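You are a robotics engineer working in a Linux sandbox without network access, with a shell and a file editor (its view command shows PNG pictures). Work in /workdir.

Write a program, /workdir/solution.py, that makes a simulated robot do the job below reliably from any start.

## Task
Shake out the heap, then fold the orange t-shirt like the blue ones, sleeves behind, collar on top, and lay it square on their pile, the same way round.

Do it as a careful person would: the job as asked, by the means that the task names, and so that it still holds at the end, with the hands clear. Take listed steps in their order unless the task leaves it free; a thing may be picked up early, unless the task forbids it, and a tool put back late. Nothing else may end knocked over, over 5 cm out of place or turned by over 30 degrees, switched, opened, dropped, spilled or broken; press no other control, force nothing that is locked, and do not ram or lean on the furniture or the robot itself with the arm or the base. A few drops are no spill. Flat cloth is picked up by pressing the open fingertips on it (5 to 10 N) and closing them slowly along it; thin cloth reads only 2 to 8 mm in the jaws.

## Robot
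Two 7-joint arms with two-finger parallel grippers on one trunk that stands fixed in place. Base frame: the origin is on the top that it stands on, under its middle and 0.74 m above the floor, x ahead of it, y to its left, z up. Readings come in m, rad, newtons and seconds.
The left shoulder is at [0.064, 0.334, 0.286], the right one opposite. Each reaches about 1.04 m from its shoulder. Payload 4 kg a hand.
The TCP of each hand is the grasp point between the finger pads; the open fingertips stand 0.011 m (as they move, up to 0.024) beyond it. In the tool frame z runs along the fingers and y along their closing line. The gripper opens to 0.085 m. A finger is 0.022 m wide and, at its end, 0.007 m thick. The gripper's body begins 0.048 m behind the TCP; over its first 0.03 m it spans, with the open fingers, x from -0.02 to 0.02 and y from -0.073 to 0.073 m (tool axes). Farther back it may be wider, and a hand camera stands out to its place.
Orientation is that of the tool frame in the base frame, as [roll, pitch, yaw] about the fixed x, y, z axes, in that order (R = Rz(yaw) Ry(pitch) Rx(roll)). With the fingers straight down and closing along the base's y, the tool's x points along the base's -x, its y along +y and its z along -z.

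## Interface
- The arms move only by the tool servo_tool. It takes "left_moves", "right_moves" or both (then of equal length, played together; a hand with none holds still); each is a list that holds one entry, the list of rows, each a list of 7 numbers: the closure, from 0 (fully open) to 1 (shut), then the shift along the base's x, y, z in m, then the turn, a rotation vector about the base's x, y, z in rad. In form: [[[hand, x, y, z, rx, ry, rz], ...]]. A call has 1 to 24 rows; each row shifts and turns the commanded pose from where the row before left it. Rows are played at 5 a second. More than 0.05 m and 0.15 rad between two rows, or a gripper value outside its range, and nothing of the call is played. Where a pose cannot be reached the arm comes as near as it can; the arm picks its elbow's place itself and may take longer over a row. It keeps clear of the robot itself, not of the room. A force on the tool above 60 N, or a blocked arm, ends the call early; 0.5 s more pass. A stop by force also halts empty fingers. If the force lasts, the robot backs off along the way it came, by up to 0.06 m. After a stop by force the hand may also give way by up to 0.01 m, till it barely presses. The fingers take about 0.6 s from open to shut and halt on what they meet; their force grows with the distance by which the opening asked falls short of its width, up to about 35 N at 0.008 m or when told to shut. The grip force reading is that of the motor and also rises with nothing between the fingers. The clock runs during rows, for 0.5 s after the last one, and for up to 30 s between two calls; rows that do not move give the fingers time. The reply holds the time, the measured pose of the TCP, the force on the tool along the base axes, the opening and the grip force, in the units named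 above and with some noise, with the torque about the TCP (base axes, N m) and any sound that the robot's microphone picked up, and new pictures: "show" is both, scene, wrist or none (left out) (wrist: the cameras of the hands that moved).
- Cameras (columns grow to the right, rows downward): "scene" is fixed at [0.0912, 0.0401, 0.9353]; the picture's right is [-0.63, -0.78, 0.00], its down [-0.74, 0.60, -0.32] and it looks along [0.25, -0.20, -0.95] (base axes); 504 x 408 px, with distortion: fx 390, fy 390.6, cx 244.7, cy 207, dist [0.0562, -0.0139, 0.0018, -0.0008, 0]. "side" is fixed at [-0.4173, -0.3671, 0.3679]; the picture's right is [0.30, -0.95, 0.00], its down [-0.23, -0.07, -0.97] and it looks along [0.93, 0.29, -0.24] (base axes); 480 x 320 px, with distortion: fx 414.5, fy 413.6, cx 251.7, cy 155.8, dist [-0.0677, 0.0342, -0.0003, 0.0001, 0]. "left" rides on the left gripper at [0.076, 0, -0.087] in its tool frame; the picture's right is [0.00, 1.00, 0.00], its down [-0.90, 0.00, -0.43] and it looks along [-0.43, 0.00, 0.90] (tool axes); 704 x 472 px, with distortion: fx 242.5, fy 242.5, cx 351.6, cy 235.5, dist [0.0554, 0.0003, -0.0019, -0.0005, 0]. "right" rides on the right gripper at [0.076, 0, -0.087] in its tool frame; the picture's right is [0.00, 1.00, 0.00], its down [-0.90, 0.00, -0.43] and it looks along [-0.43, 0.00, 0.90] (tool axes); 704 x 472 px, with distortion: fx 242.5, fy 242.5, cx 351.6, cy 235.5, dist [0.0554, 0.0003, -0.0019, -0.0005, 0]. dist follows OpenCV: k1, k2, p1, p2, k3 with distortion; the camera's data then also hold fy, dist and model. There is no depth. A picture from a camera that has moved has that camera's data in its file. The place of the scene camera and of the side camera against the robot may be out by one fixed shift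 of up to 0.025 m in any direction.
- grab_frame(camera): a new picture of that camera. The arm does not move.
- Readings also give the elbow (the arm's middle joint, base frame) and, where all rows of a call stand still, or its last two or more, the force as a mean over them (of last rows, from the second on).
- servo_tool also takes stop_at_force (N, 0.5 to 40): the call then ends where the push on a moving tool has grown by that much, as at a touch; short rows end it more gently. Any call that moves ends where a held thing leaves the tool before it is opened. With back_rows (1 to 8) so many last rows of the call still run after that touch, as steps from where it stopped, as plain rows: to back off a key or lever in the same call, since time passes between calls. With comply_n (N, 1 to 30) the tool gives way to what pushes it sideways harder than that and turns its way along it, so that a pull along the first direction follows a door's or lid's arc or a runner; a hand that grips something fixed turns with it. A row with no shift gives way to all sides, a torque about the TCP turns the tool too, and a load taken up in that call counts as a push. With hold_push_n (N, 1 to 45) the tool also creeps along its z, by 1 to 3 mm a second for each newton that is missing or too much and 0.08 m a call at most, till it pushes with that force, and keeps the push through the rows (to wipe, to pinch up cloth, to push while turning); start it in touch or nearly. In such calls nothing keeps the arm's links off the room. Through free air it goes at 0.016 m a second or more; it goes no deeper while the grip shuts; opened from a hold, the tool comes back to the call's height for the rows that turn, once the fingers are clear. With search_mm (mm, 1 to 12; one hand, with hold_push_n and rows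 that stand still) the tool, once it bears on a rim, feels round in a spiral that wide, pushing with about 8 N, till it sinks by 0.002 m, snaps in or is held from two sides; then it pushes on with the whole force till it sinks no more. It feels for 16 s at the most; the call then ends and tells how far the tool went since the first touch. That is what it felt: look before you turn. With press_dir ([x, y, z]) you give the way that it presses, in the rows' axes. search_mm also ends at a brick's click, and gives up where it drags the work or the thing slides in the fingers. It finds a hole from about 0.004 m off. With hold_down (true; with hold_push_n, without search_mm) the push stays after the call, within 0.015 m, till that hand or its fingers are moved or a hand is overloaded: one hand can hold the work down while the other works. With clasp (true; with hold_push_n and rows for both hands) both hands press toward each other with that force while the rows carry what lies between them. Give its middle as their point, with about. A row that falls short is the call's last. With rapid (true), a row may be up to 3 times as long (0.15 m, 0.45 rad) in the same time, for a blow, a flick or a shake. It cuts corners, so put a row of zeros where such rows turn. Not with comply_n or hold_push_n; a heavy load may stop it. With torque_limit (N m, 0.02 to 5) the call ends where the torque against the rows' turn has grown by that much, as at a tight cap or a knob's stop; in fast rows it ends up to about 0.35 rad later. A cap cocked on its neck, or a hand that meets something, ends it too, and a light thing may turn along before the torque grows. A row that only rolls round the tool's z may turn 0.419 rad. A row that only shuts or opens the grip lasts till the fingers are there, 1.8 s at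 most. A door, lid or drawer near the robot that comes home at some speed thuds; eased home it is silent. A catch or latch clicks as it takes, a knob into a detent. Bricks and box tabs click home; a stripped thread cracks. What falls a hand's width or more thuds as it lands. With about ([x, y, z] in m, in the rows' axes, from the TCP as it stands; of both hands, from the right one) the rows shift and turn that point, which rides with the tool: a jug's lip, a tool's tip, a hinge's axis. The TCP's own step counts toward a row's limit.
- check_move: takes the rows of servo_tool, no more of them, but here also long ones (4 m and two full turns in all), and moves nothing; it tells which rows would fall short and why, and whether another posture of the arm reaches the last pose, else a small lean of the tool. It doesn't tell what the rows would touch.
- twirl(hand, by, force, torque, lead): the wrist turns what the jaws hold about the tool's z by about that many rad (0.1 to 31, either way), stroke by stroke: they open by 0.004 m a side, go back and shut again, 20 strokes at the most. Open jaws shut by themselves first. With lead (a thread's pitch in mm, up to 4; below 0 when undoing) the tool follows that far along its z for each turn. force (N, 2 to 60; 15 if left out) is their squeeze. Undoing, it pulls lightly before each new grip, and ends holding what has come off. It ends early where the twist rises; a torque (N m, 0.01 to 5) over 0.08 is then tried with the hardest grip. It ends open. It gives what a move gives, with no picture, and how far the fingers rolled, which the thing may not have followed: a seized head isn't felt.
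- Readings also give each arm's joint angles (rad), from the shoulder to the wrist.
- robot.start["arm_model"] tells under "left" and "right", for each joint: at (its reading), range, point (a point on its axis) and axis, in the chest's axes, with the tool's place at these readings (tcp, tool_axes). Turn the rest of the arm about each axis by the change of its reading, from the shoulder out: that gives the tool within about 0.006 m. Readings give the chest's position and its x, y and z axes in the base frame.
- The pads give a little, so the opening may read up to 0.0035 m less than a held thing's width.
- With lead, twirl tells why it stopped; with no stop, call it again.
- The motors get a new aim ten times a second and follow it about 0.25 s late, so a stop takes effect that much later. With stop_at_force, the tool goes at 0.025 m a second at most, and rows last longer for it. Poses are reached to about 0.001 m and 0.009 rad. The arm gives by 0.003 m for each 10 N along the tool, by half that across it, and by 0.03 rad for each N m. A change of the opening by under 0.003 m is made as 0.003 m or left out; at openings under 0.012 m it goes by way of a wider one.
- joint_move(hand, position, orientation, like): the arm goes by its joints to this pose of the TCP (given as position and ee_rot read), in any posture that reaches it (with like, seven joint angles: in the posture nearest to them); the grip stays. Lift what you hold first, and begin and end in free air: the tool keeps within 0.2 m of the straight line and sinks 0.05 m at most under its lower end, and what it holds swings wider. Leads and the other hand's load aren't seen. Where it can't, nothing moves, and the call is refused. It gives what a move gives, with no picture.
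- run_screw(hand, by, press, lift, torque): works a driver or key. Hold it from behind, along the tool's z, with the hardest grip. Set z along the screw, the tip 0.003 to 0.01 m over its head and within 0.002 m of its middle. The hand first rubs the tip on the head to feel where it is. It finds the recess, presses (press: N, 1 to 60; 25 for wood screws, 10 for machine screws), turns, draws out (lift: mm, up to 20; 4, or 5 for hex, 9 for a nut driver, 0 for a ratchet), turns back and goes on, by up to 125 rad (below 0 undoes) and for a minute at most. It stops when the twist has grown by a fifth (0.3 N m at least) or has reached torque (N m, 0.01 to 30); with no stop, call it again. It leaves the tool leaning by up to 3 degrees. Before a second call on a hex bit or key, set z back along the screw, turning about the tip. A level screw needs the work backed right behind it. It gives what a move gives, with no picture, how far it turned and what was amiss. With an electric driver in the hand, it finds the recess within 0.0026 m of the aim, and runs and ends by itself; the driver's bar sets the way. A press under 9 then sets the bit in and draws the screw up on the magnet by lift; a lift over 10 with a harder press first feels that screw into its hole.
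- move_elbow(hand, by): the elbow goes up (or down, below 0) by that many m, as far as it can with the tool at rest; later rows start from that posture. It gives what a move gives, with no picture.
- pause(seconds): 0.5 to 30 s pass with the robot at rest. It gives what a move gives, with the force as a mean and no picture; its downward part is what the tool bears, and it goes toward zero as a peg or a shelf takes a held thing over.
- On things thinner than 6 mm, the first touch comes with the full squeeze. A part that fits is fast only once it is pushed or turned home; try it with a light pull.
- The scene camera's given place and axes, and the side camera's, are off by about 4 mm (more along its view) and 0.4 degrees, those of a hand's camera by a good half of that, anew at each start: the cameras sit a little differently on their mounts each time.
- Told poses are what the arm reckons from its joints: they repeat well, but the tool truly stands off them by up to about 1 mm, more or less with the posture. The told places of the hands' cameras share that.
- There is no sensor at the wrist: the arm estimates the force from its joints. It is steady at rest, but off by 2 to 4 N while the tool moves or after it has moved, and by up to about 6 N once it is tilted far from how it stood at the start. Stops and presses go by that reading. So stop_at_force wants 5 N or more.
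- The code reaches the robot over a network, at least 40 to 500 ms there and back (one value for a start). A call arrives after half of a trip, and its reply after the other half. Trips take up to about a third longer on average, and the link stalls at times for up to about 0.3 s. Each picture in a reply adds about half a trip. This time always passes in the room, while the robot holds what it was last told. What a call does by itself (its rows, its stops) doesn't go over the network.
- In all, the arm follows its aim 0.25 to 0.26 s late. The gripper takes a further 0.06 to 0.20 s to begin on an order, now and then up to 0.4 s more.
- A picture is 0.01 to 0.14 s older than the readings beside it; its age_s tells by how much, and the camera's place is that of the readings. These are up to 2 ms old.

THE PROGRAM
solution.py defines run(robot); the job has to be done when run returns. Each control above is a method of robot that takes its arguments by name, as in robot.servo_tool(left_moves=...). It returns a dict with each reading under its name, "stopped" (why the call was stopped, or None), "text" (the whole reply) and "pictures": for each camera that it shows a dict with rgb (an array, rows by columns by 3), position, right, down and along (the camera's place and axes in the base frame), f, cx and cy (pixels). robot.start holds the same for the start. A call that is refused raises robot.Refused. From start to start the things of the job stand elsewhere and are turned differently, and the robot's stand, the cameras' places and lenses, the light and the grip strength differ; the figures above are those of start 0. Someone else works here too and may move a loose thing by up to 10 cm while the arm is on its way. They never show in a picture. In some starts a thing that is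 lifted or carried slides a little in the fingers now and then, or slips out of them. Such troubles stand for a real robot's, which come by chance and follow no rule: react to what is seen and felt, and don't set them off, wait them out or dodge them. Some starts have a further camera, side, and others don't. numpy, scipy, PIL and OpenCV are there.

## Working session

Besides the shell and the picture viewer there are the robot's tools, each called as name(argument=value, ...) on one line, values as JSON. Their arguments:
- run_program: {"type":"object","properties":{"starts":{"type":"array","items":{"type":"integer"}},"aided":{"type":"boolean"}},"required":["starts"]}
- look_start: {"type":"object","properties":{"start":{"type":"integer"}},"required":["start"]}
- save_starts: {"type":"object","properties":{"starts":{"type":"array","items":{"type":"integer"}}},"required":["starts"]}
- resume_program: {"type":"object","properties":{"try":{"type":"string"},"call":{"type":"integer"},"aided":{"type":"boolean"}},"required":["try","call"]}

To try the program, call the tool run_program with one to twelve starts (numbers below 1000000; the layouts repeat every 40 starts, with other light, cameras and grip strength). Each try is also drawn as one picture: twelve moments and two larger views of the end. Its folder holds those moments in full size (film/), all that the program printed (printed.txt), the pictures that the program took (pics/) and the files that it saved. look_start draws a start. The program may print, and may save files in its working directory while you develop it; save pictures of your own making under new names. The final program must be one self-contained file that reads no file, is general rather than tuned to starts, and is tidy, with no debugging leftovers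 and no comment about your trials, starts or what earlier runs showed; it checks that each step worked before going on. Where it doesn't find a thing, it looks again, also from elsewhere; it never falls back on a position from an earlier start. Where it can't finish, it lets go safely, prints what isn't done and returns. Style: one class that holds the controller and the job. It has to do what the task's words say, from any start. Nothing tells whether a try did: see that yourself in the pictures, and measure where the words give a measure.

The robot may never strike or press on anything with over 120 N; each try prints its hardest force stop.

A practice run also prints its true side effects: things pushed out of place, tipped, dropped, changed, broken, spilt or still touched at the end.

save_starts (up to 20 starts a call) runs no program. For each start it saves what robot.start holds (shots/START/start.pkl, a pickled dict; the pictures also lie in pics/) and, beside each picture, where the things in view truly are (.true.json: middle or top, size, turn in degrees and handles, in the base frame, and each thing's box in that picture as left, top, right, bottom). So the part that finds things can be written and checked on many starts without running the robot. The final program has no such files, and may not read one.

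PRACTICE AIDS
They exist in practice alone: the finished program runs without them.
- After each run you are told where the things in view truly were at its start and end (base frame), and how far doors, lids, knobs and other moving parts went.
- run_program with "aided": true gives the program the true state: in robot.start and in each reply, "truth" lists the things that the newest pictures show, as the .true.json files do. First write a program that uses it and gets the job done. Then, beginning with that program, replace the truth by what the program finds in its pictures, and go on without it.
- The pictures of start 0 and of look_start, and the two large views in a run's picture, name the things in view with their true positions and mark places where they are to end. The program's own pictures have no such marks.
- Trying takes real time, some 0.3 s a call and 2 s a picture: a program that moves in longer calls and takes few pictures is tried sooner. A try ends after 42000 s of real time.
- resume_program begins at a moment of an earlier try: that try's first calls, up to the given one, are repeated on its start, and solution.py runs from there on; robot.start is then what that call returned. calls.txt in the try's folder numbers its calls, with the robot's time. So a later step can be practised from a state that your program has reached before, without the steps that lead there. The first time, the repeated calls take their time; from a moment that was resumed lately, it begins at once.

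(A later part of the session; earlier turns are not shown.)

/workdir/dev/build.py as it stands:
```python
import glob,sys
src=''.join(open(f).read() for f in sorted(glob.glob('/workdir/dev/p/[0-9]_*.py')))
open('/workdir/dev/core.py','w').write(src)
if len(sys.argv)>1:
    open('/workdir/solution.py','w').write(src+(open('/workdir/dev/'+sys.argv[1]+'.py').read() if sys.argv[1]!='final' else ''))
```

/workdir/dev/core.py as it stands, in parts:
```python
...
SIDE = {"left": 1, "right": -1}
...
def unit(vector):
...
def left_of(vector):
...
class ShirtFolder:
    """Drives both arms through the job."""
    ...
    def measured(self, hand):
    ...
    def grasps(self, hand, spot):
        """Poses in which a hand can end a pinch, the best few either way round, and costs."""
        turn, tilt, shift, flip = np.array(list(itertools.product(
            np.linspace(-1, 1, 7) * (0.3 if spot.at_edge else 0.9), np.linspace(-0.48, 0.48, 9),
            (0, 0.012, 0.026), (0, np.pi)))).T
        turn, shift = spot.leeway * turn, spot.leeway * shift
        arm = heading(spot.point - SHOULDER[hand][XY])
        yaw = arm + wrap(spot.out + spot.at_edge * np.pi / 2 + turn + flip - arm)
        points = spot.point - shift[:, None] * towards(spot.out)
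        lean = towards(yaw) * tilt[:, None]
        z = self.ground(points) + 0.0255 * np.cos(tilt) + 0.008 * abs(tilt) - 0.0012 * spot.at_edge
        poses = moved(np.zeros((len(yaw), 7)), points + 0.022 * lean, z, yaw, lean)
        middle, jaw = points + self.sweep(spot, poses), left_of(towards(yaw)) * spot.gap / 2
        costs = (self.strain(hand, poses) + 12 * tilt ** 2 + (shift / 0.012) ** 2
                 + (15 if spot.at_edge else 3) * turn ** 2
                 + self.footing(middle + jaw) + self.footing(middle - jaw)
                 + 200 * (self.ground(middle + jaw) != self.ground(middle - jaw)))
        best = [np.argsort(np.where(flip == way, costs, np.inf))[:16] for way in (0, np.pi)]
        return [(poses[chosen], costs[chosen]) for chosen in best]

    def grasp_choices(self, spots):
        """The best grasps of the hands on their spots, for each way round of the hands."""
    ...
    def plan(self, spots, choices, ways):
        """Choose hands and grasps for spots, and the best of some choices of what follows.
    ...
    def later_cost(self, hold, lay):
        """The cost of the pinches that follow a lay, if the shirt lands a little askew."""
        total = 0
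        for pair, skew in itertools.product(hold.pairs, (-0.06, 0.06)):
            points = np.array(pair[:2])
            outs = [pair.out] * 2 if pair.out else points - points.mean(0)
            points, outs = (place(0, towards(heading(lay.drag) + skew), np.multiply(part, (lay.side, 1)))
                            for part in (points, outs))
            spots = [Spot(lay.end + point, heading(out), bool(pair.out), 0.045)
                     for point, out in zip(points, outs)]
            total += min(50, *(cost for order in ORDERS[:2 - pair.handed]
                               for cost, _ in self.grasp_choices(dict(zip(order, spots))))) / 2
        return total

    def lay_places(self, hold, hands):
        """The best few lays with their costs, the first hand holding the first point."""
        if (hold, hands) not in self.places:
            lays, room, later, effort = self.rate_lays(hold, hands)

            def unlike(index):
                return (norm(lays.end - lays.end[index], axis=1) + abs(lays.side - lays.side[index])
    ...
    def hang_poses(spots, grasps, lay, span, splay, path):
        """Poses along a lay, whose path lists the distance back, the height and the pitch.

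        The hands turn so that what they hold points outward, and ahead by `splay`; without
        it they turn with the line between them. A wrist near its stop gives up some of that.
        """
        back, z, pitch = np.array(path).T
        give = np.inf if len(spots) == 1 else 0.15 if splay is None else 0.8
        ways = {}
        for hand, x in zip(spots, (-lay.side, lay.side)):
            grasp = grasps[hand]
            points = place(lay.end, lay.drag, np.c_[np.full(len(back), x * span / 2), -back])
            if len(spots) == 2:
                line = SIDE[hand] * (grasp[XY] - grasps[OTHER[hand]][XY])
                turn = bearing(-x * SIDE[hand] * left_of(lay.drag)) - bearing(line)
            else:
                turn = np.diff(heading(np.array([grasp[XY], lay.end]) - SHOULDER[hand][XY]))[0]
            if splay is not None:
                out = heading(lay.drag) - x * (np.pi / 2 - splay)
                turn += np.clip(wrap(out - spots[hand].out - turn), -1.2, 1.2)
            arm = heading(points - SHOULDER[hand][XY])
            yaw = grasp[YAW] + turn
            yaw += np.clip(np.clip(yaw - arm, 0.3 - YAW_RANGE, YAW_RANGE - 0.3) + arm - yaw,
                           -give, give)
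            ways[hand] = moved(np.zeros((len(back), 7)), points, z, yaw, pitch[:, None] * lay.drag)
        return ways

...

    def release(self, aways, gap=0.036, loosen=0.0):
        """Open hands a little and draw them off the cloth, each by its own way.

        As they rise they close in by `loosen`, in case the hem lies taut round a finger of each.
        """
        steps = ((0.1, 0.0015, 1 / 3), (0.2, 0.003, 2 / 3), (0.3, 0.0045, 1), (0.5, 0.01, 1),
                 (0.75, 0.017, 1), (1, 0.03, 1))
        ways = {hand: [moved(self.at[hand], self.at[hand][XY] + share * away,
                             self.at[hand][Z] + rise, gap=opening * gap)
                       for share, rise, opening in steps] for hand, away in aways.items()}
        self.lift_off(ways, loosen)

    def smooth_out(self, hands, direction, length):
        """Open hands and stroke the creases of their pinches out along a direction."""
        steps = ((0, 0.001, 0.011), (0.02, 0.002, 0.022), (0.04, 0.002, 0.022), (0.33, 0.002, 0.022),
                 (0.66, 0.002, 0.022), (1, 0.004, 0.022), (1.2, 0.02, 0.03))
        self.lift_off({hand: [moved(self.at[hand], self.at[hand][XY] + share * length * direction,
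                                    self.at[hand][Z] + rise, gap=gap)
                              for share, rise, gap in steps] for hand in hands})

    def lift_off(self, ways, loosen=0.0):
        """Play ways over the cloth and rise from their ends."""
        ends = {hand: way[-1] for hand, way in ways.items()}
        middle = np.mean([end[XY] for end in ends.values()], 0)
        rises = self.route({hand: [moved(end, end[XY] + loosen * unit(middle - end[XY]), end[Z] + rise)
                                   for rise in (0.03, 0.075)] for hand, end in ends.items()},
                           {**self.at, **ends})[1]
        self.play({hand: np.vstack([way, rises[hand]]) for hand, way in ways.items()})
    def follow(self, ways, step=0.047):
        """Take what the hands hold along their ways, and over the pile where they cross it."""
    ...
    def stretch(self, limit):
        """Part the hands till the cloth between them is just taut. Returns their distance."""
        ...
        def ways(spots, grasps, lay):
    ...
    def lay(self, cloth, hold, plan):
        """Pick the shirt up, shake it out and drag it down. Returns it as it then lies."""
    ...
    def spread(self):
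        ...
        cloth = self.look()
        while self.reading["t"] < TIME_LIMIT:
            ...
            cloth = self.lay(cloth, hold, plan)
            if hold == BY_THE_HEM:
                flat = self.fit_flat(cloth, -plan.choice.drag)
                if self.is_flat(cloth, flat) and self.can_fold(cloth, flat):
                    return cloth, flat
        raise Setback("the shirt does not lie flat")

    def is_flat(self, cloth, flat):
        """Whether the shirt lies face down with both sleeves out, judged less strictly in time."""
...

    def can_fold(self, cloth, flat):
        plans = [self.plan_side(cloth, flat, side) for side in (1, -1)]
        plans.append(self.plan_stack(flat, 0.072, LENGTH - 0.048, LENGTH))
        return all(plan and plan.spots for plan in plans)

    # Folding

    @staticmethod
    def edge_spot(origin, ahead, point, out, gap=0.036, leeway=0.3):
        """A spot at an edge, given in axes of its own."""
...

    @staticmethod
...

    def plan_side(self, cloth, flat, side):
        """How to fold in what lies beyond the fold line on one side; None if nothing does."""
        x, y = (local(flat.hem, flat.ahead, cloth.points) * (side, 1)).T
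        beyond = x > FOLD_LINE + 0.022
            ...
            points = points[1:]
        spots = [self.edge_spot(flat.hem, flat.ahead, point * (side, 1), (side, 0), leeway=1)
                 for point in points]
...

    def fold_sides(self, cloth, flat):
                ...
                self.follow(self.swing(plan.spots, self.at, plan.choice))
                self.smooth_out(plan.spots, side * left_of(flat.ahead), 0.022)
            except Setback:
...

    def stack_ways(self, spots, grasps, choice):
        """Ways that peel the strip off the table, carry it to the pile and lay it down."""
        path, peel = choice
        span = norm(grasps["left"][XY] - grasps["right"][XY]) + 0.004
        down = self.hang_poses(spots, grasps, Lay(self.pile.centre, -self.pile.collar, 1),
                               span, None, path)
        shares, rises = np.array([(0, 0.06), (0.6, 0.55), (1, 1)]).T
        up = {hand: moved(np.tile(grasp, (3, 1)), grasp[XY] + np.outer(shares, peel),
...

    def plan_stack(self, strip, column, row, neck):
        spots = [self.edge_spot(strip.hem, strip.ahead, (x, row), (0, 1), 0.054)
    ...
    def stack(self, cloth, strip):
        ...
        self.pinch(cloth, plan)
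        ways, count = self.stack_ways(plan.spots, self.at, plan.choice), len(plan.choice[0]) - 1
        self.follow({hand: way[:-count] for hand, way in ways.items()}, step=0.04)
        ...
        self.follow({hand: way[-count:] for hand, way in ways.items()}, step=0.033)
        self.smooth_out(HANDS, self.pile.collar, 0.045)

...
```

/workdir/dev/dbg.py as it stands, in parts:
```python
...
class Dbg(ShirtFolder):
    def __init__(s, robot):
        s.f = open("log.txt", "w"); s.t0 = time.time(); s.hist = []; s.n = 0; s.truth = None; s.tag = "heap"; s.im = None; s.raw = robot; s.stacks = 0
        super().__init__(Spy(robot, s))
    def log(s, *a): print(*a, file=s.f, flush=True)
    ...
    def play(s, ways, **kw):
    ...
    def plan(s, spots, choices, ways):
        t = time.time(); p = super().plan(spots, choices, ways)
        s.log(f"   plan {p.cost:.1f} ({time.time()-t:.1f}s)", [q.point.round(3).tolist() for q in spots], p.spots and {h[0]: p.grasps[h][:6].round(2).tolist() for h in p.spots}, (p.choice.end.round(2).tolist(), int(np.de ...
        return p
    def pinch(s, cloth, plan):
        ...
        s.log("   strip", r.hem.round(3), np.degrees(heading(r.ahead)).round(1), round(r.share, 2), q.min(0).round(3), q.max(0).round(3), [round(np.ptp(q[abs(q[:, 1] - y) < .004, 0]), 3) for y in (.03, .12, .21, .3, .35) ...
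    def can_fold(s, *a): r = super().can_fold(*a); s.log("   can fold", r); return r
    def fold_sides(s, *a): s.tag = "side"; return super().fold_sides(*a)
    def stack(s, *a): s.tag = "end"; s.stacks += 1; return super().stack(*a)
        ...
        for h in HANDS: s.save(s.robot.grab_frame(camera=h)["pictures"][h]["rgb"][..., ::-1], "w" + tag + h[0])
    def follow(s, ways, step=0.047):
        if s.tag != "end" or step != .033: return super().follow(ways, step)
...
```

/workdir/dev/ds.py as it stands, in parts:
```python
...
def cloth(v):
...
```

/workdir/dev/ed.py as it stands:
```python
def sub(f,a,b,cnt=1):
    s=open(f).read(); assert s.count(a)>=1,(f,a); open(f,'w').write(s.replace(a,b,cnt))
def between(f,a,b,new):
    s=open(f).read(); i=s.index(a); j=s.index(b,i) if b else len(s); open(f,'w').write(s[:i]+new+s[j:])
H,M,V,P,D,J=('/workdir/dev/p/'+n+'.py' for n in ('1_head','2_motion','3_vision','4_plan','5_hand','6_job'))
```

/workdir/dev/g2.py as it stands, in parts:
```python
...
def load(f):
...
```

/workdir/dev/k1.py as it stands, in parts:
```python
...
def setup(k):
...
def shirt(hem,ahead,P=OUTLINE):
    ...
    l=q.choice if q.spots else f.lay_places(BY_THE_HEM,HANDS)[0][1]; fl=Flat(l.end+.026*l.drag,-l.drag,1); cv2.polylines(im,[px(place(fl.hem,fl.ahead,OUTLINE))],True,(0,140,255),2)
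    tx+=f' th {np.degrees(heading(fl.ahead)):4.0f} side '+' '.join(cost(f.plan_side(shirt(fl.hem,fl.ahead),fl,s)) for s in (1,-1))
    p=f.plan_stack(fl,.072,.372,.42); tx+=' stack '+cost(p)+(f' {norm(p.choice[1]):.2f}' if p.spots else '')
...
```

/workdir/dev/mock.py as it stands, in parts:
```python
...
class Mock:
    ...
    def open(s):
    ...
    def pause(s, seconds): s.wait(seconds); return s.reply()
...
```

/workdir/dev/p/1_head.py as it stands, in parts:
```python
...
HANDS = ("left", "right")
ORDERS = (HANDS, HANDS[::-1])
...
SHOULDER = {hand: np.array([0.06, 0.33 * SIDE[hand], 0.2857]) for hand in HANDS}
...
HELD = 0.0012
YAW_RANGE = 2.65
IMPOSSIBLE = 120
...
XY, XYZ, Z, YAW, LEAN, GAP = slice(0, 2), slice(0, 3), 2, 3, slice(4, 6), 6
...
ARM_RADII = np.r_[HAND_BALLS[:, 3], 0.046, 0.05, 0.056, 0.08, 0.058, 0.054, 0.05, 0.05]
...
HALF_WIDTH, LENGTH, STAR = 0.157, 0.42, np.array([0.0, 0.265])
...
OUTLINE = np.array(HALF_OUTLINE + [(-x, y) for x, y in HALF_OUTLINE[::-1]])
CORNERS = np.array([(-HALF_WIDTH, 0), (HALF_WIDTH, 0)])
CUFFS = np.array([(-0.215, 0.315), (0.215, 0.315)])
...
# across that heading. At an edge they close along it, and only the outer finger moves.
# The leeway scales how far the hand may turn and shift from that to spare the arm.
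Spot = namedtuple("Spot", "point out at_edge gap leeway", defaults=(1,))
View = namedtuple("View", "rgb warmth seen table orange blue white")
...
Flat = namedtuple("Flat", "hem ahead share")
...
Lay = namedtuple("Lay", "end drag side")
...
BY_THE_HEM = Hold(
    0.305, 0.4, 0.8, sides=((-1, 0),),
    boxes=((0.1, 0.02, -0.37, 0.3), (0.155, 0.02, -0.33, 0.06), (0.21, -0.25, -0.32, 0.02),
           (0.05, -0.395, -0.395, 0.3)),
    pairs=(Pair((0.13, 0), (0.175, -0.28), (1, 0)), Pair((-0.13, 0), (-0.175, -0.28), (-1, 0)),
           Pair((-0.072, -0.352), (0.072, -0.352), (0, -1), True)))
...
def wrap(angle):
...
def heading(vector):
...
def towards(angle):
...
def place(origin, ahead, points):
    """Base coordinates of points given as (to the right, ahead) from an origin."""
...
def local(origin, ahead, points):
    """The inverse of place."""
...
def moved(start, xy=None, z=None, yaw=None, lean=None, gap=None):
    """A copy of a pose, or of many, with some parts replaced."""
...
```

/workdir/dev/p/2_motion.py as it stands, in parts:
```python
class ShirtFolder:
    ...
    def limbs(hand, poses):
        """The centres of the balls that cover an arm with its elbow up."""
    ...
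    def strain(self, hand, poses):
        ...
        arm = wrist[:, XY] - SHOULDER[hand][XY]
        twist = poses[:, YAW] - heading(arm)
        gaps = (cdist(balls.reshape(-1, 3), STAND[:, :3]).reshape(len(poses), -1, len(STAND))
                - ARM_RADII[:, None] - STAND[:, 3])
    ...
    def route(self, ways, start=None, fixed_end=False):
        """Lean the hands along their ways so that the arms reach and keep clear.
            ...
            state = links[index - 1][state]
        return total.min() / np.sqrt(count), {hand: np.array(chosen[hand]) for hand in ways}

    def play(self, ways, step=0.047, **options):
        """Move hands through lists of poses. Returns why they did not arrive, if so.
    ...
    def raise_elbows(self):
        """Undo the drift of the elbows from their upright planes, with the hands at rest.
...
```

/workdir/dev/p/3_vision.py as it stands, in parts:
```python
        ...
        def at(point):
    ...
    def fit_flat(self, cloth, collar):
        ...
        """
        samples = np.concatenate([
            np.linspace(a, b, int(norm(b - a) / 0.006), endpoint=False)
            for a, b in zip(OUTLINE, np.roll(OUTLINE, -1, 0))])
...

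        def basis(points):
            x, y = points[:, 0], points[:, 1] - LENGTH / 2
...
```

```bash
cd /workdir/dev; cat > e13.py <<'E'
from ed import *
sub(H,'''# The leeway scales how far the hand may turn and shift from that to spare the arm.
Spot = namedtuple("Spot", "point out at_edge gap leeway", defaults=(1,))''','''# The leeway is how much farther in it may be pinched to spare the arm.
Spot = namedtuple("Spot", "point out at_edge gap leeway", defaults=(0.026,))''')
sub(P,'''            np.linspace(-1, 1, 7) * (0.3 if spot.at_edge else 0.9), np.linspace(-0.48, 0.48, 9),
            (0, 0.012, 0.026), (0, np.pi)))).T
        turn, shift = spot.leeway * turn, spot.leeway * shift
''','''            np.linspace(-1, 1, 7) * (0.39 if spot.at_edge else 0.9), np.linspace(-0.48, 0.48, 9),
            np.arange(0, spot.leeway + 0.001, 0.013), (0, np.pi)))).T
''')
sub(J,'gap=0.036, leeway=0.3)','gap, leeway=0.0)')
sub(J,'(side, 0), leeway=1)','(side, 0), 0.036, 0.026)')
sub(P,'''        return total

    def lay_places''','''        if hold == BY_THE_HEM:
            for skew in (-0.06, 0.06):
                strip = Flat(lay.end + 0.02 * lay.drag, -towards(heading(lay.drag) + skew), 1)
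                total += min(60, self.plan_stack(strip).cost) / 2
        return total

    def lay_places''')
sub(J,'def plan_stack(self, strip, column, row, neck):','def plan_stack(self, strip, column=0.074, row=LENGTH - 0.048, neck=LENGTH):')
sub(J,'self.plan_stack(flat, 0.072, LENGTH - 0.048, LENGTH)','self.plan_stack(flat)')
sub(J,'''        span = norm(grasps["left"][XY] - grasps["right"][XY]) + 0.004
        down = self.hang_poses(spots, grasps, Lay(self.pile.centre, -self.pile.collar, 1),
                               span, None, path)
''','''        span = norm(spots["left"].point - spots["right"].point) + 0.004
        down = self.hang_poses(spots, grasps, self.lay_on_pile(), span, None, path)
''')
sub(J,'''    def stack_ways(self''','''    def lay_on_pile(self):
        return Lay(self.pile.centre, -self.pile.collar, 1)

    def stack_ways(self''')
between(J,'''        ways, count = self.stack_ways(plan.spots, self.at''','''        self.smooth_out(HANDS''','''        ways, down = self.stack_ways(plan.spots, self.at, plan.choice), plan.choice[0][1:]
        self.follow({hand: way[:-len(down)] for hand, way in ways.items()}, step=0.04)
        self.raise_elbows()
        self.reading = self.robot.pause(seconds=1.0)
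        span = self.stretch(2 * column + 0.004)
        self.follow(self.hang_poses(plan.spots, plan.grasps, self.lay_on_pile(), span, None, down),
                    step=0.033)
''')
E
python3 e13.py && cd .. && python3 dev/build.py && (python3 dev/k1.py 15,20,36,9,1,27 a & python3 dev/k1.py 12,18,29,4,7,14 b; wait)
```

```text
15 rope  2.5 ends  12.7 sl   4.9  12.1   8.0   5.2 hem  42.0  34.9  42.0  42.0 th  -83 side  11.1(0.36)   1.0(0.00) stack   7.7(0.24) 0.26 back  13.5(0.12) 77s
12 rope  1.5 ends   4.7 sl   2.8   7.6   9.0   3.8 hem  21.6  20.7  37.4  21.6 th  -45 side   4.0(0.48)   0.2(0.00) stack   2.6(0.24) 0.26 back  11.2(0.24) 87s
20 rope  1.8 ends  11.7 sl   8.7   4.0   2.6   3.8 hem  34.3  42.9  42.9  42.9 th  -75 side   8.0(0.36)   1.6(0.12) stack   5.7(0.24) 0.26 back  22.7(0.24) 86s
18 rope  1.4 ends   6.0 sl   7.7   3.3   4.8   9.3 hem  33.7  26.5  26.5  33.7 th  -75 side   8.8(0.36)   0.9(0.00) stack   4.0(0.24) 0.26 back  13.5(0.24) 81s
36 rope  1.4 ends   4.4 sl   3.2   6.8   9.3   3.9 hem  21.9  21.2  21.4  21.9 th  -38 side   1.8(0.36)   0.7(0.00) stack   2.9(0.12) 0.26 back  11.7(0.24) 90s
29 rope  3.5 ends  16.0 sl  12.3   9.2   7.6   8.6 hem  59.4  62.3  62.3  62.3 th  -68 side   8.0(0.24)   2.1(0.24) stack   5.6(0.24) 0.26 back  29.2(0.24) 104s
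 9 rope  0.5 ends   4.0 sl   2.1   1.1   1.9   3.2 hem  13.8  13.8  13.8  13.7 th   52 side   5.3(0.48)   6.3(0.48) stack   3.2(0.24) 0.26 back  10.4(0.24) 77s
 4 rope  0.3 ends   3.8 sl   2.9   1.5   2.4   3.8 hem  22.1  14.8  14.8  22.1 th  -38 side   3.8(0.36)   0.6(0.00) stack   1.7(0.24) 0.26 back   7.4(0.24) 90s
 1 rope  0.1 ends   1.6 sl   0.6   0.8   0.7   0.8 hem  14.5  14.4  14.5  14.4 th   68 side   1.4(0.12)   5.2(0.36) stack   4.7(0.24) 0.26 back   4.0(0.24) 70s
 7 rope  0.1 ends   2.8 sl   2.1   1.5   1.3   2.0 hem  24.8  26.2  26.2  24.8 th  -83 side   3.1(0.36)   0.2(0.00) stack   3.9(0.24) 0.26 back   6.0(0.24) 75s
27 rope  0.1 ends   1.5 sl   0.6   0.9   1.1   1.4 hem  13.4  13.0  13.0  13.0 th  -75 side   2.2(0.36)   0.2(0.00) stack   5.7(0.24) 0.26 back   3.8(0.24) 58s
14 rope  0.1 ends   2.7 sl   1.8   1.1   1.0   1.8 hem  22.2  18.8  18.8  22.2 th  -83 side   5.7(0.36)   1.8(0.00) stack   6.7(0.24) 0.26 back   5.3(0.24) 84s
```

```bash
cd /workdir/dev; cat > k3.py <<'E'
from k1 import *
for k,th,end in ((20,-75,(.15,.21)),(18,-75,(.17,.18)),(15,-83,(.18,.18)),(7,45,(.09,-.24)),(1,68,(.17,-.2)),(27,-83,(.23,.18))):
    setup(k); a=towards(np.radians(th)); fl=Flat(np.array(end)-.026*a,a,1); t=time.time(); p=f.plan_stack(fl); t=time.time()-t
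    print('layout',k,th,round(p.cost,1),f'{t:.1f}s')
    if not p.spots: continue
    c,w=f.route(f.stack_ways(p.spots,p.grasps,p.choice),p.grasps)
    for h in HANDS:
        g=p.grasps[h]; print('  ',h,'turn %.2f'%(wrap(2*(g[YAW]-p.spots[h].out-np.pi/2))/2),'lean',g[LEAN].round(2),'twist',(w[h][:,YAW]-heading(f.limbs(h,w[h])[:,7,XY]-SHOULDER[h][XY])).round(1)[::2],'lean',norm(w[h][:,LEAN],axis=1).round(1)[::2])
    g=(norm(f.limbs('left',w['left'])[:,:,None]-f.limbs('right',w['right'])[:,None],axis=-1)-ARM_RADII[:,None]-ARM_RADII).min((1,2)); print('   gap',g.round(3)[::2])
E
python3 k3.py
```

```text
layout 20 -75 8.1 0.2s
   left turn -0.13 lean [0.24 0.03] twist [1.  0.9 0.7 0.9 1.2 1.3 1.3 1.2] lean [0.2 0.2 0.2 0.2 0.1 0.1 0.1 0.3]
   right turn 0.39 lean [0.19 0.15] twist [-0.4 -0.7 -0.9 -0.1  0.4  0.7  0.7  0.3] lean [0.2 0.2 0.1 0.1 0.1 0.1 0.1 0.3]
   gap [0.033 0.033 0.034 0.038 0.036 0.036 0.036 0.036]
layout 18 -75 4.4 0.1s
   left turn 0.00 lean [0.23 0.06] twist [1.2 1.  0.9 1.1 1.2 1.3 1.2 1.1] lean [0.2 0.2 0.1 0.  0.1 0.1 0.2 0.2]
   right turn 0.00 lean [0.23 0.06] twist [2.7 2.2 2.1 2.5 2.6 2.6 2.7 2.6] lean [0.2 0.1 0.1 0.1 0.3 0.6 0.6 0.4]
   gap [0.032 0.054 0.047 0.056 0.035 0.049 0.069 0.049]
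layout 15 -83 11.1 0.5s
   left turn -0.13 lean [ 0.24 -0.  ] twist [1.  0.8 0.5 0.7 0.9 1.  1.1 1. ] lean [0.2 0.2 0.4 0.3 0.1 0.1 0.1 0.2]
   right turn 0.39 lean [0.21 0.12] twist [-0.6 -0.9 -0.9 -0.2  0.3  0.4  0.5  0.1] lean [0.3 0.1 0.1 0.1 0.2 0.1 0.1 0.3]
   gap [0.038 0.044 0.04  0.039 0.044 0.036 0.036 0.037]
layout 7 45 18.9 0.2s
   left turn -0.00 lean [-0.08  0.08] twist [ 0.   0.5  0.8 -0.2 -1.8 -2.2 -2.2 -2.3 -2.5] lean [0.2 0.2 0.2 0.2 0.1 0.2 0.4 0.2 0.4]
   right turn 0.39 lean [ 0.11 -0.05] twist [-1.  -0.9 -0.9 -1.3 -2.3 -2.7 -2.4 -2.7 -2.7] lean [0.1 0.1 0.1 0.2 0.3 0.4 0.1 0.2 0.4]
   gap [0.042 0.042 0.034 0.046 0.04  0.033 0.044 0.034 0.043]
layout 1 68 5.4 0.4s
   left turn -0.39 lean [ 0.09 -0.08] twist [ 0.1  0.5  0.6 -0.3 -1.8 -2.3 -2.2 -2.3 -2.4] lean [0.1 0.1 0.1 0.1 0.2 0.2 0.3 0.1 0.3]
   right turn -0.00 lean [ 0.22 -0.09] twist [-1.2 -1.  -0.8 -1.3 -2.2 -2.7 -2.5 -2.6 -2.7] lean [0.2 0.2 0.2 0.2 0.3 0.3 0.3 0.2 0.3]
   gap [0.042 0.042 0.034 0.049 0.056 0.051 0.041 0.041 0.058]
layout 27 -83 9.8 0.3s
   left turn -0.13 lean [ 0.24 -0.  ] twist [0.9 0.8 0.6 0.8 1.1 1.2 1.3 1.1] lean [0.2 0.2 0.2 0.1 0.2 0.3 0.1 0.2]
   right turn 0.39 lean [0.21 0.12] twist [-0.4 -0.8 -0.9 -0.   0.6  0.8  0.8  0.5] lean [0.1 0.1 0.2 0.2 0.3 0.3 0.3 0.3]
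   gap [0.033 0.044 0.043 0.038 0.047 0.038 0.039 0.037]
```

```bash
cd /workdir/dev; cat > h12.py <<'E'
import pickle, glob, sys, numpy as np
from core import *
class R: pass
r=R(); r.start=pickle.load(open('/workdir/shots/32/start.pkl','rb')); f=ShirtFolder(r)
T=[]
for d in sorted(glob.glob('../runs/011_start*'))+sorted(glob.glob('../runs/010_start*')):
    try: h=pickle.load(open(d+'/hist.pkl','rb'))
    except: continue
    for k,kw,rr in h[10:]:
        if 'left_position' not in rr: continue
        f.reading=rr
        for x in HANDS:
            p=f.measured(x); b=f.limbs(x,p); w,e=b[7],b[-5]; arm=heading(w-SHOULDER[x]); fore=unit(w-e)
            f2=Rotation.from_rotvec(np.r_[-left_of(p[LEAN]),0]).apply(fore); a2=arm+wrap(heading(f2)-arm)
            a3=arm+wrap(heading(fore[XY]-p[LEAN]*fore[Z])-arm)
            q=rr[x+'_joint angles']; T.append((-SIDE[x]*q[6],p[YAW]-arm,p[YAW]-a2,p[YAW]-a3,norm(p[LEAN]),norm(e-rr[x+'_elbow']),q[2],'out of reach' in rr.get('text','')))
T=np.array(T); m=T[:,4]>.25
for name,s in (('all',T[:,0]<99),('leaning',m),('leaning, elbow ok',m&(T[:,5]<.04))):
    print(name,s.sum(),[np.percentile(abs(T[s,i]-T[s,0]),(50,90,99)).round(2) for i in (1,2,3)])
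s=abs(T[:,0])>2.75; print(T[s].round(2)[:40])
E
python3 h12.py
```

```text
all 8146 [array([0.03, 0.22, 0.63]), array([0.03, 0.2 , 0.59]), array([0.03, 0.2 , 0.59])]
leaning 743 [array([0.11, 0.49, 0.79]), array([0.09, 0.32, 0.83]), array([0.09, 0.31, 0.82])]
leaning, elbow ok 511 [array([0.08, 0.38, 0.61]), array([0.06, 0.14, 0.27]), array([0.06, 0.13, 0.27])]
[[-2.79 -2.56 -2.95 -2.9   0.39  0.04 -0.27  1.  ]
 [-2.95 -2.29 -2.22 -2.21  0.18  0.09 -0.5   0.  ]
 [-2.75 -2.65 -2.69 -2.69  0.12  0.01 -0.93  0.  ]
 [-2.75 -2.65 -2.69 -2.69  0.12  0.01 -0.93  0.  ]
 [-3.08 -2.49 -2.76 -2.76  0.21  0.05 -0.24  0.  ]
 [-2.96 -2.57 -2.89 -2.9   0.3   0.01  0.08  0.  ]
 [ 2.75  2.48  2.73  2.74  0.18  0.01 -0.02  0.  ]
 [ 2.77  2.29  3.15  3.16  0.31  0.04  0.29  0.  ]
 [ 2.81  2.51  2.88  2.86  0.31  0.02 -0.11  1.  ]
 [-2.77 -2.53 -2.59 -2.59  0.16  0.06 -0.38  0.  ]
 [-2.95 -2.74 -2.84 -2.85  0.25  0.03 -0.3   0.  ]
 [-2.96 -2.73 -2.9  -2.9   0.24  0.02 -0.08  0.  ]
 [-2.85 -2.75 -3.04 -3.04  0.24  0.01  0.11  0.  ]
 [ 2.92  2.51  3.47  3.47  0.19  0.04 -0.22  0.  ]
 [ 2.99  2.65  2.88  2.9   0.35  0.03 -0.67  0.  ]
 [ 2.89  2.65  2.88  2.9   0.35  0.   -0.01  0.  ]
 [ 2.79  2.51  2.85  2.86  0.37  0.02 -0.08  0.  ]
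 [-3.04 -2.61 -3.28 -3.28  0.35  0.05 -0.27  0.  ]
 [-2.76 -2.73 -3.1  -3.1   0.36  0.08 -0.78  0.  ]
 [-2.89 -2.73 -3.1  -3.1   0.35  0.06 -0.55  1.  ]
 [-2.97 -2.29 -2.22 -2.22  0.18  0.11 -0.56  0.  ]
 [-2.97 -2.61 -3.08 -3.09  0.3   0.03 -0.11  0.  ]
 [-2.87 -2.61 -3.11 -3.09  0.31  0.05 -0.39  1.  ]
 [-2.86 -2.61 -3.1  -3.09  0.3   0.05 -0.39  1.  ]
 [-2.94 -2.59 -2.79 -2.81  0.36  0.04 -0.37  0.  ]
 [-3.02 -2.6  -2.92 -2.93  0.36  0.02 -0.13  0.  ]
 [-2.95 -2.6  -3.1  -3.1   0.36  0.01  0.11  0.  ]
 [ 2.99  2.65  3.18  3.19  0.29  0.03 -0.15  0.  ]
 [ 2.77  2.69  2.9   2.91  0.29  0.04 -0.35  0.  ]
 [ 3.08  2.57  3.27  3.27  0.18  0.03 -0.11  0.  ]
 [-2.79 -2.27 -2.17 -2.17  0.21  0.09 -0.47  0.  ]
 [-2.95 -2.35 -2.35 -2.35  0.01  0.04  0.28  0.  ]
 [-2.82 -2.59 -2.89 -2.9   0.37  0.01  0.06  0.  ]
 [ 3.    2.62  3.1   3.11  0.29  0.02 -0.09  0.  ]
 [ 2.75  2.66  2.87  2.88  0.29  0.03 -0.28  0.  ]
 [ 2.75  2.55  2.55  2.55  0.    0.03 -0.17  0.  ]
 [ 3.    2.35  2.34  2.34  0.    0.05  0.34  0.  ]
 [ 2.91  2.56  3.08  3.08  0.25  0.03 -0.14  0.  ]]
```

```bash
cd /workdir/dev; cat > e14.py <<'E'
from ed import *
sub(M,'''        twist = poses[:, YAW] - heading(arm)
''','''        forearm = (wrist - elbow)[:, XY] - poses[:, LEAN] * (wrist - elbow)[:, Z, None]
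        twist = poses[:, YAW] - heading(arm) - wrap(heading(forearm) - heading(arm))
''')
sub(H,'YAW_RANGE = 2.65','YAW_RANGE = 2.7')
sub(P,'0.3 - YAW_RANGE, YAW_RANGE - 0.3','0.35 - YAW_RANGE, YAW_RANGE - 0.35')
E
python3 e14.py && cd .. && python3 dev/build.py dbg && (cd dev; python3 k3.py | grep layout; cd ..; python3 dev/k1.py 15,20,29 a & (cd /workdir; timeout 500 python3 dev/x6.py 20 2>&1 | tail -30); wait)
```

```text
layout 20 -75 8.0 0.2s
layout 18 -75 8.4 0.1s
layout 15 -83 11.1 0.7s
layout 7 45 18.6 0.3s
layout 1 68 5.1 0.3s
layout 27 -83 9.8 0.1s
15 rope  2.5 ends  12.7 sl   4.9  12.2   7.1   5.2 hem  48.1  46.1  48.1  48.1 th  -68 side  14.6(0.36)   1.0(0.12) stack   3.4(0.12) 0.26 back  18.8(0.24) 99s
20 rope  1.8 ends  11.7 sl   8.8   4.0   2.6   3.8 hem  25.9  26.7  26.7  26.7 th  -30 side  47.6(0.36)  30.8(0.12) stack   1.8(0.24) 0.26 back  29.8(0.24) 102s
29 rope  3.5 ends  16.0 sl  12.4   9.2   7.6   8.6 hem  55.6  56.8  56.8  56.8 th  -68 side  15.4(0.36)   1.5(0.24) stack   3.9(0.12) 0.26 back  35.7(0.24) 99s
```

```bash
cd /workdir; cat dev/x6.py; tail -20 runs/mock_start20/log.txt | cut -c1-250
```

```text
"""mock from a flat shirt"""
import sys,time; sys.path.insert(0,'/workdir/dev')
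import mock; from mock import Mock, os, np
S=int(sys.argv[1])
G={}; exec(open('/workdir/dev/core.py').read()+open('/workdir/dev/dbg.py').read().replace('MOCK = False','MOCK = True'),G)
class Proxy:
    def __init__(s,m): s.m=m; s.start=m.start; s.Refused=m.Refused; s.film=m.film; s.shot=m.shot
    def __getattr__(s,k): return lambda **kw: getattr(s.m,k)(**kw)
d=f'/workdir/runs/mock_start{S}'; os.system(f'rm -rf {d}'); os.makedirs(d); os.chdir(d)
m=Mock(S,bend=.018); t=time.time()
D=G['Dbg']; orig=D.spread
def spread(s):
    if s.lays: raise G['Stop']
    l=s.lay_places(G['BY_THE_HEM'],G['HANDS'])[0][1]; c=l.end-.184*l.drag
    m.flat(c,float(G['heading'](-l.drag)),False); s.centre=c; cloth=s.look(); s.lays.append(G['Laid'](G['BY_THE_HEM'],l))
    flat=s.fit_flat(cloth,-l.drag); s.log('is flat',s.is_flat(cloth,flat)); s.can_fold(cloth,flat); return cloth,flat
D.spread=spread
G['run'](Proxy(m))
open('log.txt','a').write('\n'.join(map(str,m.notes))+f'\nmingap {m.mingap} t {m.t} real {time.time()-t}\n')
   on pile [[-0.141, 0.048, 0.002], [0.135, 0.046, 0.002], [0.007, -0.122, 0.204], [-0.021, -0.144, 0.176], [-0.007, -0.152, 0.265]] 0.27243420481681824
[202s 80 #81] down l [0.42, 0.142, 0.082] F[-0.3, -0.6, 0.3] w0.005 r [0.327, 0.013, 0.082] F[0.4, -0.1, -0.4] w0.005
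   on pile [[-0.141, 0.048, 0.002], [0.133, 0.047, 0.002], [0.085, 0.103, 0.048], [-0.004, 0.055, 0.044], [-0.007, 0.07, 0.08]] 0.08860571682453156
    joint_move right [ 0.9  0.5  0.4  0.8 -0.2  1.8 -0.4] -> [ 0.8  0.5  0.   0.8 -0.   1.8 -0.5] 7.0
[216s 82 #86] looked end l [0.36, 0.5, 0.33] F[1.6, 1.7, -0.3] w0.085 r [0.43, 0.027, 0.413] F[-0.8, 0.3, 0.9] w0.085
   truth {'own_corners': [[0.318, -0.056, 0.002], [0.48, 0.164, 0.002], [0.416, 0.161, 0.044], [0.389, 0.057, 0.044]], 'neck': [0.338, 0.108, 0.019], 'lies_open': 0.45, 'top_z': 0.064} area 0.056 star 0.0032
   on pile [[-0.141, 0.048, 0.002], [0.132, 0.046, 0.002], [0.092, 0.096, 0.044], [-0.008, 0.057, 0.044], [0.004, 0.128, 0.019]] 0.06403563171625137
STACK BAD [[-0.134, -0.121, 0.132, 0.141], [-0.102, -0.098, 0.121, 0.129]]
   plan 30.4 (9.1s) [[0.438, 0.115], [0.358, 0.005]] {'l': [0.44, 0.12, 0.07, 0.94, 0.07, 0.1], 'r': [0.35, 0.0, 0.07, 0.94, -0.14, -0.19]} ([0.22, -0.16], -82, 1)
  LAY back 30.4 ([0.22, -0.16], -82, 1)
[228s 99 #93] pinched l [0.439, 0.117, 0.067] F[-2.0, 1.5, 6.4] w0.005 r [0.355, 0.001, 0.068] F[0.0, 2.4, 7.8] w0.005
    move_elbow left [ 0.8  1.  -0.5  1.   0.2  1.5 -1.4] -> [ 1.1  0.9  0.   1.  -0.2  1.5 -1.1] 1.5
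    joint_move left [-0.   0.1  0.5  1.7 -0.   1.4  0.6] -> [-0.5  0.1  0.   1.7 -0.   1.4  0.5] 7.0
[256s 134 #104] looked back l [0.36, 0.5, 0.33] F[1.5, 1.1, -0.3] w0.085 r [0.216, -0.113, 0.463] F[-1.3, -0.1, 0.9] w0.085
   truth {'own_corners': [[0.07, -0.2, 0.002], [0.361, -0.148, 0.006], [0.45, -0.124, 0.005], [0.203, -0.176, 0.012]], 'neck': [0.216, -0.107, 0.011], 'lies_open': 0.36, 'top_z': 0.05} area 0.053 star 0.0
[256s 134 #104] SETBACK the shirt no longer lies flat l [0.36, 0.5, 0.33] F[1.5, 1.1, -0.3] w0.085 r [0.216, -0.113, 0.463] F[-1.3, -0.1, 0.9] w0.085
[258s 134 #105] end l [0.36, 0.5, 0.38] F[1.6, -1.4, 0.5] w0.05 r [0.215, -0.114, 0.513] F[1.5, 0.2, -1.1] w0.05
(46.4, 'HIT left-post -0.005 (3, 5) L[ 0.06 -0.03  0.06] R[ 0.34 -0.11  0.06]')
(92.1, 'HIT left-post -0.001 (0, 5) L[0.09 0.01 0.06] R[ 0.31 -0.17  0.06]')
mingap -0.021978211989330053 t 257.89999999999014 real 133.96206641197205
```

View /workdir/v/a.png

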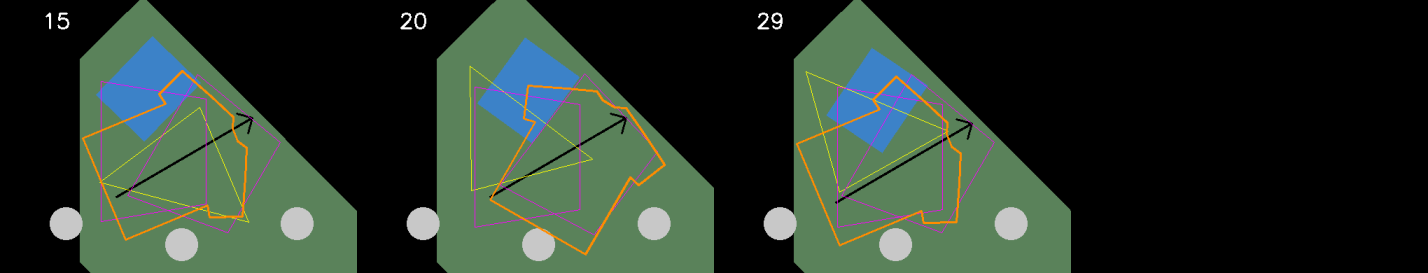

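```bash
cd /workdir/dev; cat > e15.py <<'E'
from ed import *
sub(H,'''CORNERS = np''','''RIM = np.concatenate([np.linspace(start, end, int(norm(end - start) / 0.006), endpoint=False)
                      for start, end in zip(OUTLINE, np.roll(OUTLINE, -1, 0))])
CORNERS = np''')
between(V,'''        samples = np.concatenate([
            np.linspace(a, b''','''        def basis(points)''','''        samples = RIM[(RIM[:, 1] < 0.22) | (abs(RIM[:, 0]) < 0.115)]

''')
between(P,'''        total = 0
        for pair, skew in''','''    def lay_places''','''        total = 0
        for drag in towards(heading(lay.drag) + np.array([-0.06, 0.06])):
            if hold == BY_THE_HEM:
                flat = Flat(lay.end + 0.02 * drag, -drag, 1)
                total += sum(min(50, cost) for cost in self.fold_costs(place(*flat[:2], RIM), flat))
                continue
            for pair in hold.pairs:
                points = np.array(pair[:2])
                outs = [pair.out] * 2 if pair.out else points - points.mean(0)
                points, outs = (place(0, drag, np.multiply(part, (lay.side, 1)))
                                for part in (points, outs))
                spots = [Spot(lay.end + point, heading(out), bool(pair.out), 0.045)
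                         for point, out in zip(points, outs)]
                total += min(50, *(cost for order in ORDERS[:2 - pair.handed]
                                   for cost, _ in self.grasp_choices(dict(zip(order, spots)))))
        return total / 2

''')
between(J,'''    def can_fold(self''','''    # Folding''','''    def fold_costs(self, points, flat):
        """The costs of folding in each side of a flat shirt, and of stacking it."""
        plans = [self.plan_side(points, flat, side) for side in (1, -1)] + [self.plan_stack(flat)]
        return [plan.cost if plan else IMPOSSIBLE for plan in plans]

''')
sub(J,'''                if self.is_flat(cloth, flat) and self.can_fold(cloth, flat):''','''                if self.is_flat(cloth, flat) and max(self.fold_costs(cloth.points, flat)) < IMPOSSIBLE:''')
sub(J,'def plan_side(self, cloth, flat, side):','def plan_side(self, points, flat, side):')
sub(J,'x, y = (local(flat.hem, flat.ahead, cloth.points) * (side, 1)).T','x, y = (local(flat.hem, flat.ahead, points) * (side, 1)).T')
sub(J,'self.plan_side(cloth, flat, side)','self.plan_side(cloth.points, flat, side)')
between(D,'''    def release(self, aways''','''    def follow(''','''    def release(self, aways, gap=0.036, loosen=0.0):
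        """Open hands a little and draw them off the cloth, each by its own way.

        As they rise they close in by `loosen`, in case the hem lies taut round a finger of each.
        """
        steps = ((0.1, 0, 0.0015, 1 / 3), (0.2, 0, 0.003, 2 / 3), (0.3, 0, 0.0045, 1),
                 (0.5, 0, 0.01, 1), (0.75, 0, 0.017, 1), (1, 0.3, 0.035, 1), (1, 1, 0.06, 1),
                 (1, 1, 0.1, 1))
        middle = np.mean([self.at[hand][XY] for hand in aways], 0)
        ways = {}
        for hand, away in aways.items():
            here = self.at[hand]
            inward = loosen * unit(middle - here[XY])
            ways[hand] = [moved(here, here[XY] + off * away + closer * inward, here[Z] + rise,
                                gap=opening * gap) for off, closer, rise, opening in steps]
        self.play(self.route(ways)[1])

    def smooth_out(self, hands, stroke):
        """Open hands and stroke out the creases that they have pinched."""
        steps = ((0, 0.001, 0.011), (0.02, 0.002, 0.022), (0.04, 0.002, 0.022), (0.33, 0.002, 0.022),
                 (0.66, 0.002, 0.022), (1, 0.004, 0.022), (1.2, 0.02, 0.03), (1.3, 0.06, 0.04),
                 (1.3, 0.1, 0.04))
        self.play(self.route({
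            hand: [moved(self.at[hand], self.at[hand][XY] + share * stroke, self.at[hand][Z] + rise,
                         gap=gap) for share, rise, gap in steps] for hand in hands})[1])

''')
sub(J,'side * left_of(flat.ahead), 0.022)','0.022 * side * left_of(flat.ahead))')
sub(J,'self.pile.collar, 0.045)','0.045 * self.pile.collar)')
sub('/workdir/dev/k1.py','shirt(fl.hem,fl.ahead),fl,s','shirt(fl.hem,fl.ahead).points,fl,s')
sub('/workdir/dev/x6.py','s.can_fold(cloth,flat)','s.log(s.fold_costs(cloth.points,flat))')
g='/workdir/dev/dbg.py'
sub(g,'''    def can_fold(s, *a): r = super().can_fold(*a); s.log("   can fold", r); return r
''','''    def later_cost(s, *a):
        s.quiet = True; r = super().later_cost(*a); s.quiet = False; return r
    def is_flat(s, *a): r = super().is_flat(*a); s.log("   is flat", r); return r
''')
sub(g,'''        t = time.time(); p = super().plan(spots, choices, ways)
''','''        t = time.time(); p = super().plan(spots, choices, ways)
        if s.quiet: return p
''')
sub(g,'s.stacks = 0\n','s.stacks = 0; s.quiet = False\n')
E
python3 e15.py && cd .. && python3 dev/build.py dbg && (python3 dev/k1.py 15,20,29,36 a & python3 dev/k1.py 12,18,7,4 b; wait); python3 -c "
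import cv2,numpy as np
cv2.imwrite('v/a.png',np.vstack([cv2.imread('v/a.png'),cv2.imread('v/b.png')]))"
```

```text
15 rope  2.5 ends  12.7 sl   4.9  12.2   7.1   5.2 hem  30.8  30.3  30.8  30.8 th  -68 side  14.6(0.36)   1.0(0.12) stack   3.4(0.12) 0.26 back  18.8(0.24) 82s
12 rope  1.5 ends   4.8 sl   2.8   7.6  12.8   4.0 hem  21.6  20.7  37.3  21.6 th  -45 side   4.0(0.48)   0.2(0.00) stack   2.6(0.24) 0.26 back  11.3(0.24) 90s
20 rope  1.8 ends  11.7 sl   8.8   4.0   2.6   3.8 hem  40.4  42.9  42.9  42.9 th  -38 side  15.3(0.48)   3.6(0.12) stack   7.3(0.12) 0.26 back  29.8(0.24) 97s
18 rope  1.4 ends   5.9 sl   7.7   3.3   4.6   9.3 hem  32.7  26.6  26.6  32.7 th  -45 side   4.0(0.48)   0.2(0.00) stack   2.8(0.24) 0.26 back  17.2(0.24) 101s
29 rope  3.5 ends  16.0 sl  12.4   9.2   7.6   8.6 hem  59.3  65.1  65.1  65.1 th  -75 side  15.7(0.36)   1.0(0.12) stack   8.1(0.24) 0.26 back  35.7(0.24) 126s
 7 rope  0.1 ends   2.8 sl   2.2   1.4   1.3   2.0 hem  20.0  21.2  21.2  20.0 th  -68 side   5.8(0.24)   0.6(0.00) stack   4.1(0.12) 0.26 back   5.9(0.12) 123s
 4 rope  0.3 ends   3.8 sl   3.0   1.6   2.5   3.9 hem  21.7  16.3  16.3  21.7 th  -45 side   2.2(0.36)   0.2(0.00) stack   2.0(0.24) 0.26 back   7.4(0.24) 98s
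36 rope  1.4 ends   4.5 sl   3.0   6.7  12.8   3.9 hem  21.8  20.2  36.4  20.9 th  -38 side   1.8(0.36)   0.7(0.00) stack   2.7(0.12) 0.26 back  10.0(0.24) 123s
```

View /workdir/v/a.png

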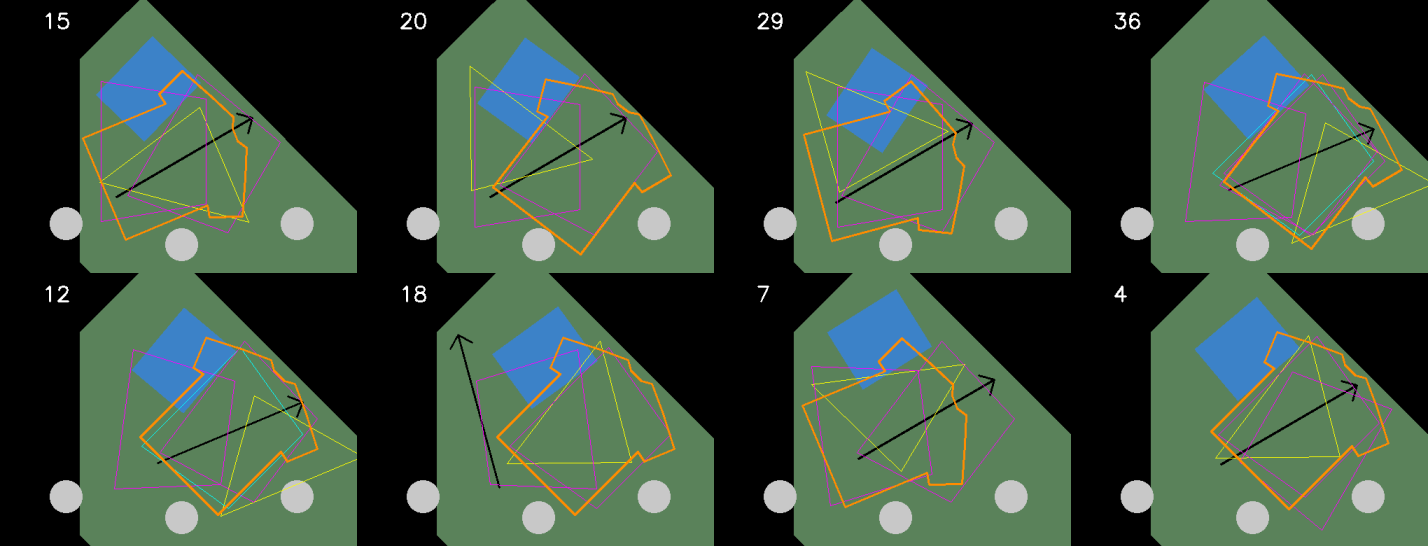

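```bash
cd /workdir; (timeout 420 python3 dev/x6.py 20 2>&1 | tail -5 & timeout 420 python3 dev/x5.py 32 2>&1 | tail -5; wait); grep -E "LAY|SETBACK|STACK|shape|flat \[|strip|Traceback|Error|HIT|mingap|route" runs/mock_start20/log.txt runs/mock_start32/log.txt | cut -c1-220
```

```text
runs/mock_start20/log.txt:   flat [0.145 0.182] -66.7 1.0 -0.223 0.23
runs/mock_start20/log.txt:   strip [0.095 0.167] -61.8 0.14 [-0.121 -0.016] [0.125 0.417] [np.float64(0.216), np.float64(0.22), np.float64(0.234), np.float64(0.219), np.float64(0.211)]
runs/mock_start20/log.txt:[218s 65 #86] SETBACK the sides are not folded in evenly l [0.224, -0.012, 0.463] F[-0.5, -0.2, -0.1] w0.085 r [0.36, -0.5, 0.33] F[0.1, 2.0, -0.8] w0.085
runs/mock_start20/log.txt:mingap 0.008856109149801408 t 220.19999999999177 real 65.3909285068512
runs/mock_start32/log.txt:  LAY rope 0.3 ([0.33, -0.01], 105, 1)
runs/mock_start32/log.txt:  LAY flap 0.2 ([0.33, -0.01], 105, 1)
runs/mock_start32/log.txt:  LAY diam 0.4 ([0.2, -0.3], -135, -1)
runs/mock_start32/log.txt:   shape 0.97 None corners True cuffs False
runs/mock_start32/log.txt:  LAY flat 16.0 ([0.36, -0.32], -90, -1)
runs/mock_start32/log.txt:   flat [ 0.357 -0.35 ] 68.8 0.0 -0.156 0.146
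runs/mock_start32/log.txt:   shape 0.67 None corners False cuffs True
runs/mock_start32/log.txt:  LAY rope 0.4 ([0.31, 0.07], 105, 1)
runs/mock_start32/log.txt:  LAY diam 0.3 ([0.23, -0.24], -165, -1)
runs/mock_start32/log.txt:   shape 0.97 None corners True cuffs True
runs/mock_start32/log.txt:  LAY sleeves 0.4 ([0.34, 0.04], 67, 1)
runs/mock_start32/log.txt:   shape 0.96 True corners True cuffs True
runs/mock_start32/log.txt:  LAY flat 10.9 ([0.12, -0.06], 165, -1)
runs/mock_start32/log.txt:   flat [ 0.087 -0.056] -14.9 1.0 -0.235 0.227
runs/mock_start32/log.txt:   strip [ 0.071 -0.112] -6.3 0.14 [-0.133 -0.01 ] [0.131 0.424] [np.float64(0.243), np.float64(0.24), np.float64(0.234), np.float64(0.162), np.float64(0.131)]
runs/mock_start32/log.txt:[626s 224 #233] SETBACK the sides are not folded in evenly l [0.36, 0.5, 0.33] F[1.3, 1.4, -0.5] w0.085 r [0.288, -0.113, 0.463] F[-0.9, 0.2, 1.9] w0.085
runs/mock_start32/log.txt:  LAY rope 0.3 ([0.44, 0.07], 90, 1)
runs/mock_start32/log.txt:  LAY rope 0.3 ([0.38, 0.0], 97, 1)
runs/mock_start32/log.txt:  LAY flap 0.5 ([0.36, -0.33], -67, 1)
runs/mock_start32/log.txt:  LAY rope 0.3 ([0.41, 0.02], 90, 1)
runs/mock_start32/log.txt:  LAY diam 0.5 ([0.2, -0.27], -127, -1)
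runs/mock_start32/log.txt:   shape 0.98 True corners True cuffs True
runs/mock_start32/log.txt:  LAY sleeves 0.5 ([0.22, -0.25], -105, 1)
runs/mock_start32/log.txt:   shape 0.99 False corners True cuffs True
runs/mock_start32/log.txt:  LAY flat 3.6 ([0.14, -0.03], 157, -1)
runs/mock_start32/log.txt:   flat [ 0.104 -0.016] -22.7 1.0 -0.233 0.23
runs/mock_start32/log.txt:   strip [ 0.101 -0.027] -20.7 1.0 [-0.099 -0.013] [0.098 0.416] [np.float64(0.176), np.float64(0.179), np.float64(0.184), np.float64(0.188), np.float64(0.192)]
runs/mock_start32/log.txt:STACK BAD [[-0.122, -0.117, 0.122, 0.129], [-0.103, -0.097, 0.123, 0.131]]
runs/mock_start32/log.txt:  LAY back 1.8 ([0.46, -0.19], -22, 1)
runs/mock_start32/log.txt:[1171s 374 #446] SETBACK the shirt no longer lies flat l [0.36, 0.5, 0.33] F[-1.1, -0.2, -1.0] w0.085 r [0.462, -0.203, 0.463] F[2.0, -0.4, -1.5] w0.085
runs/mock_start32/log.txt:  LAY rope 0.6 ([0.36, -0.33], -67, 1)
```

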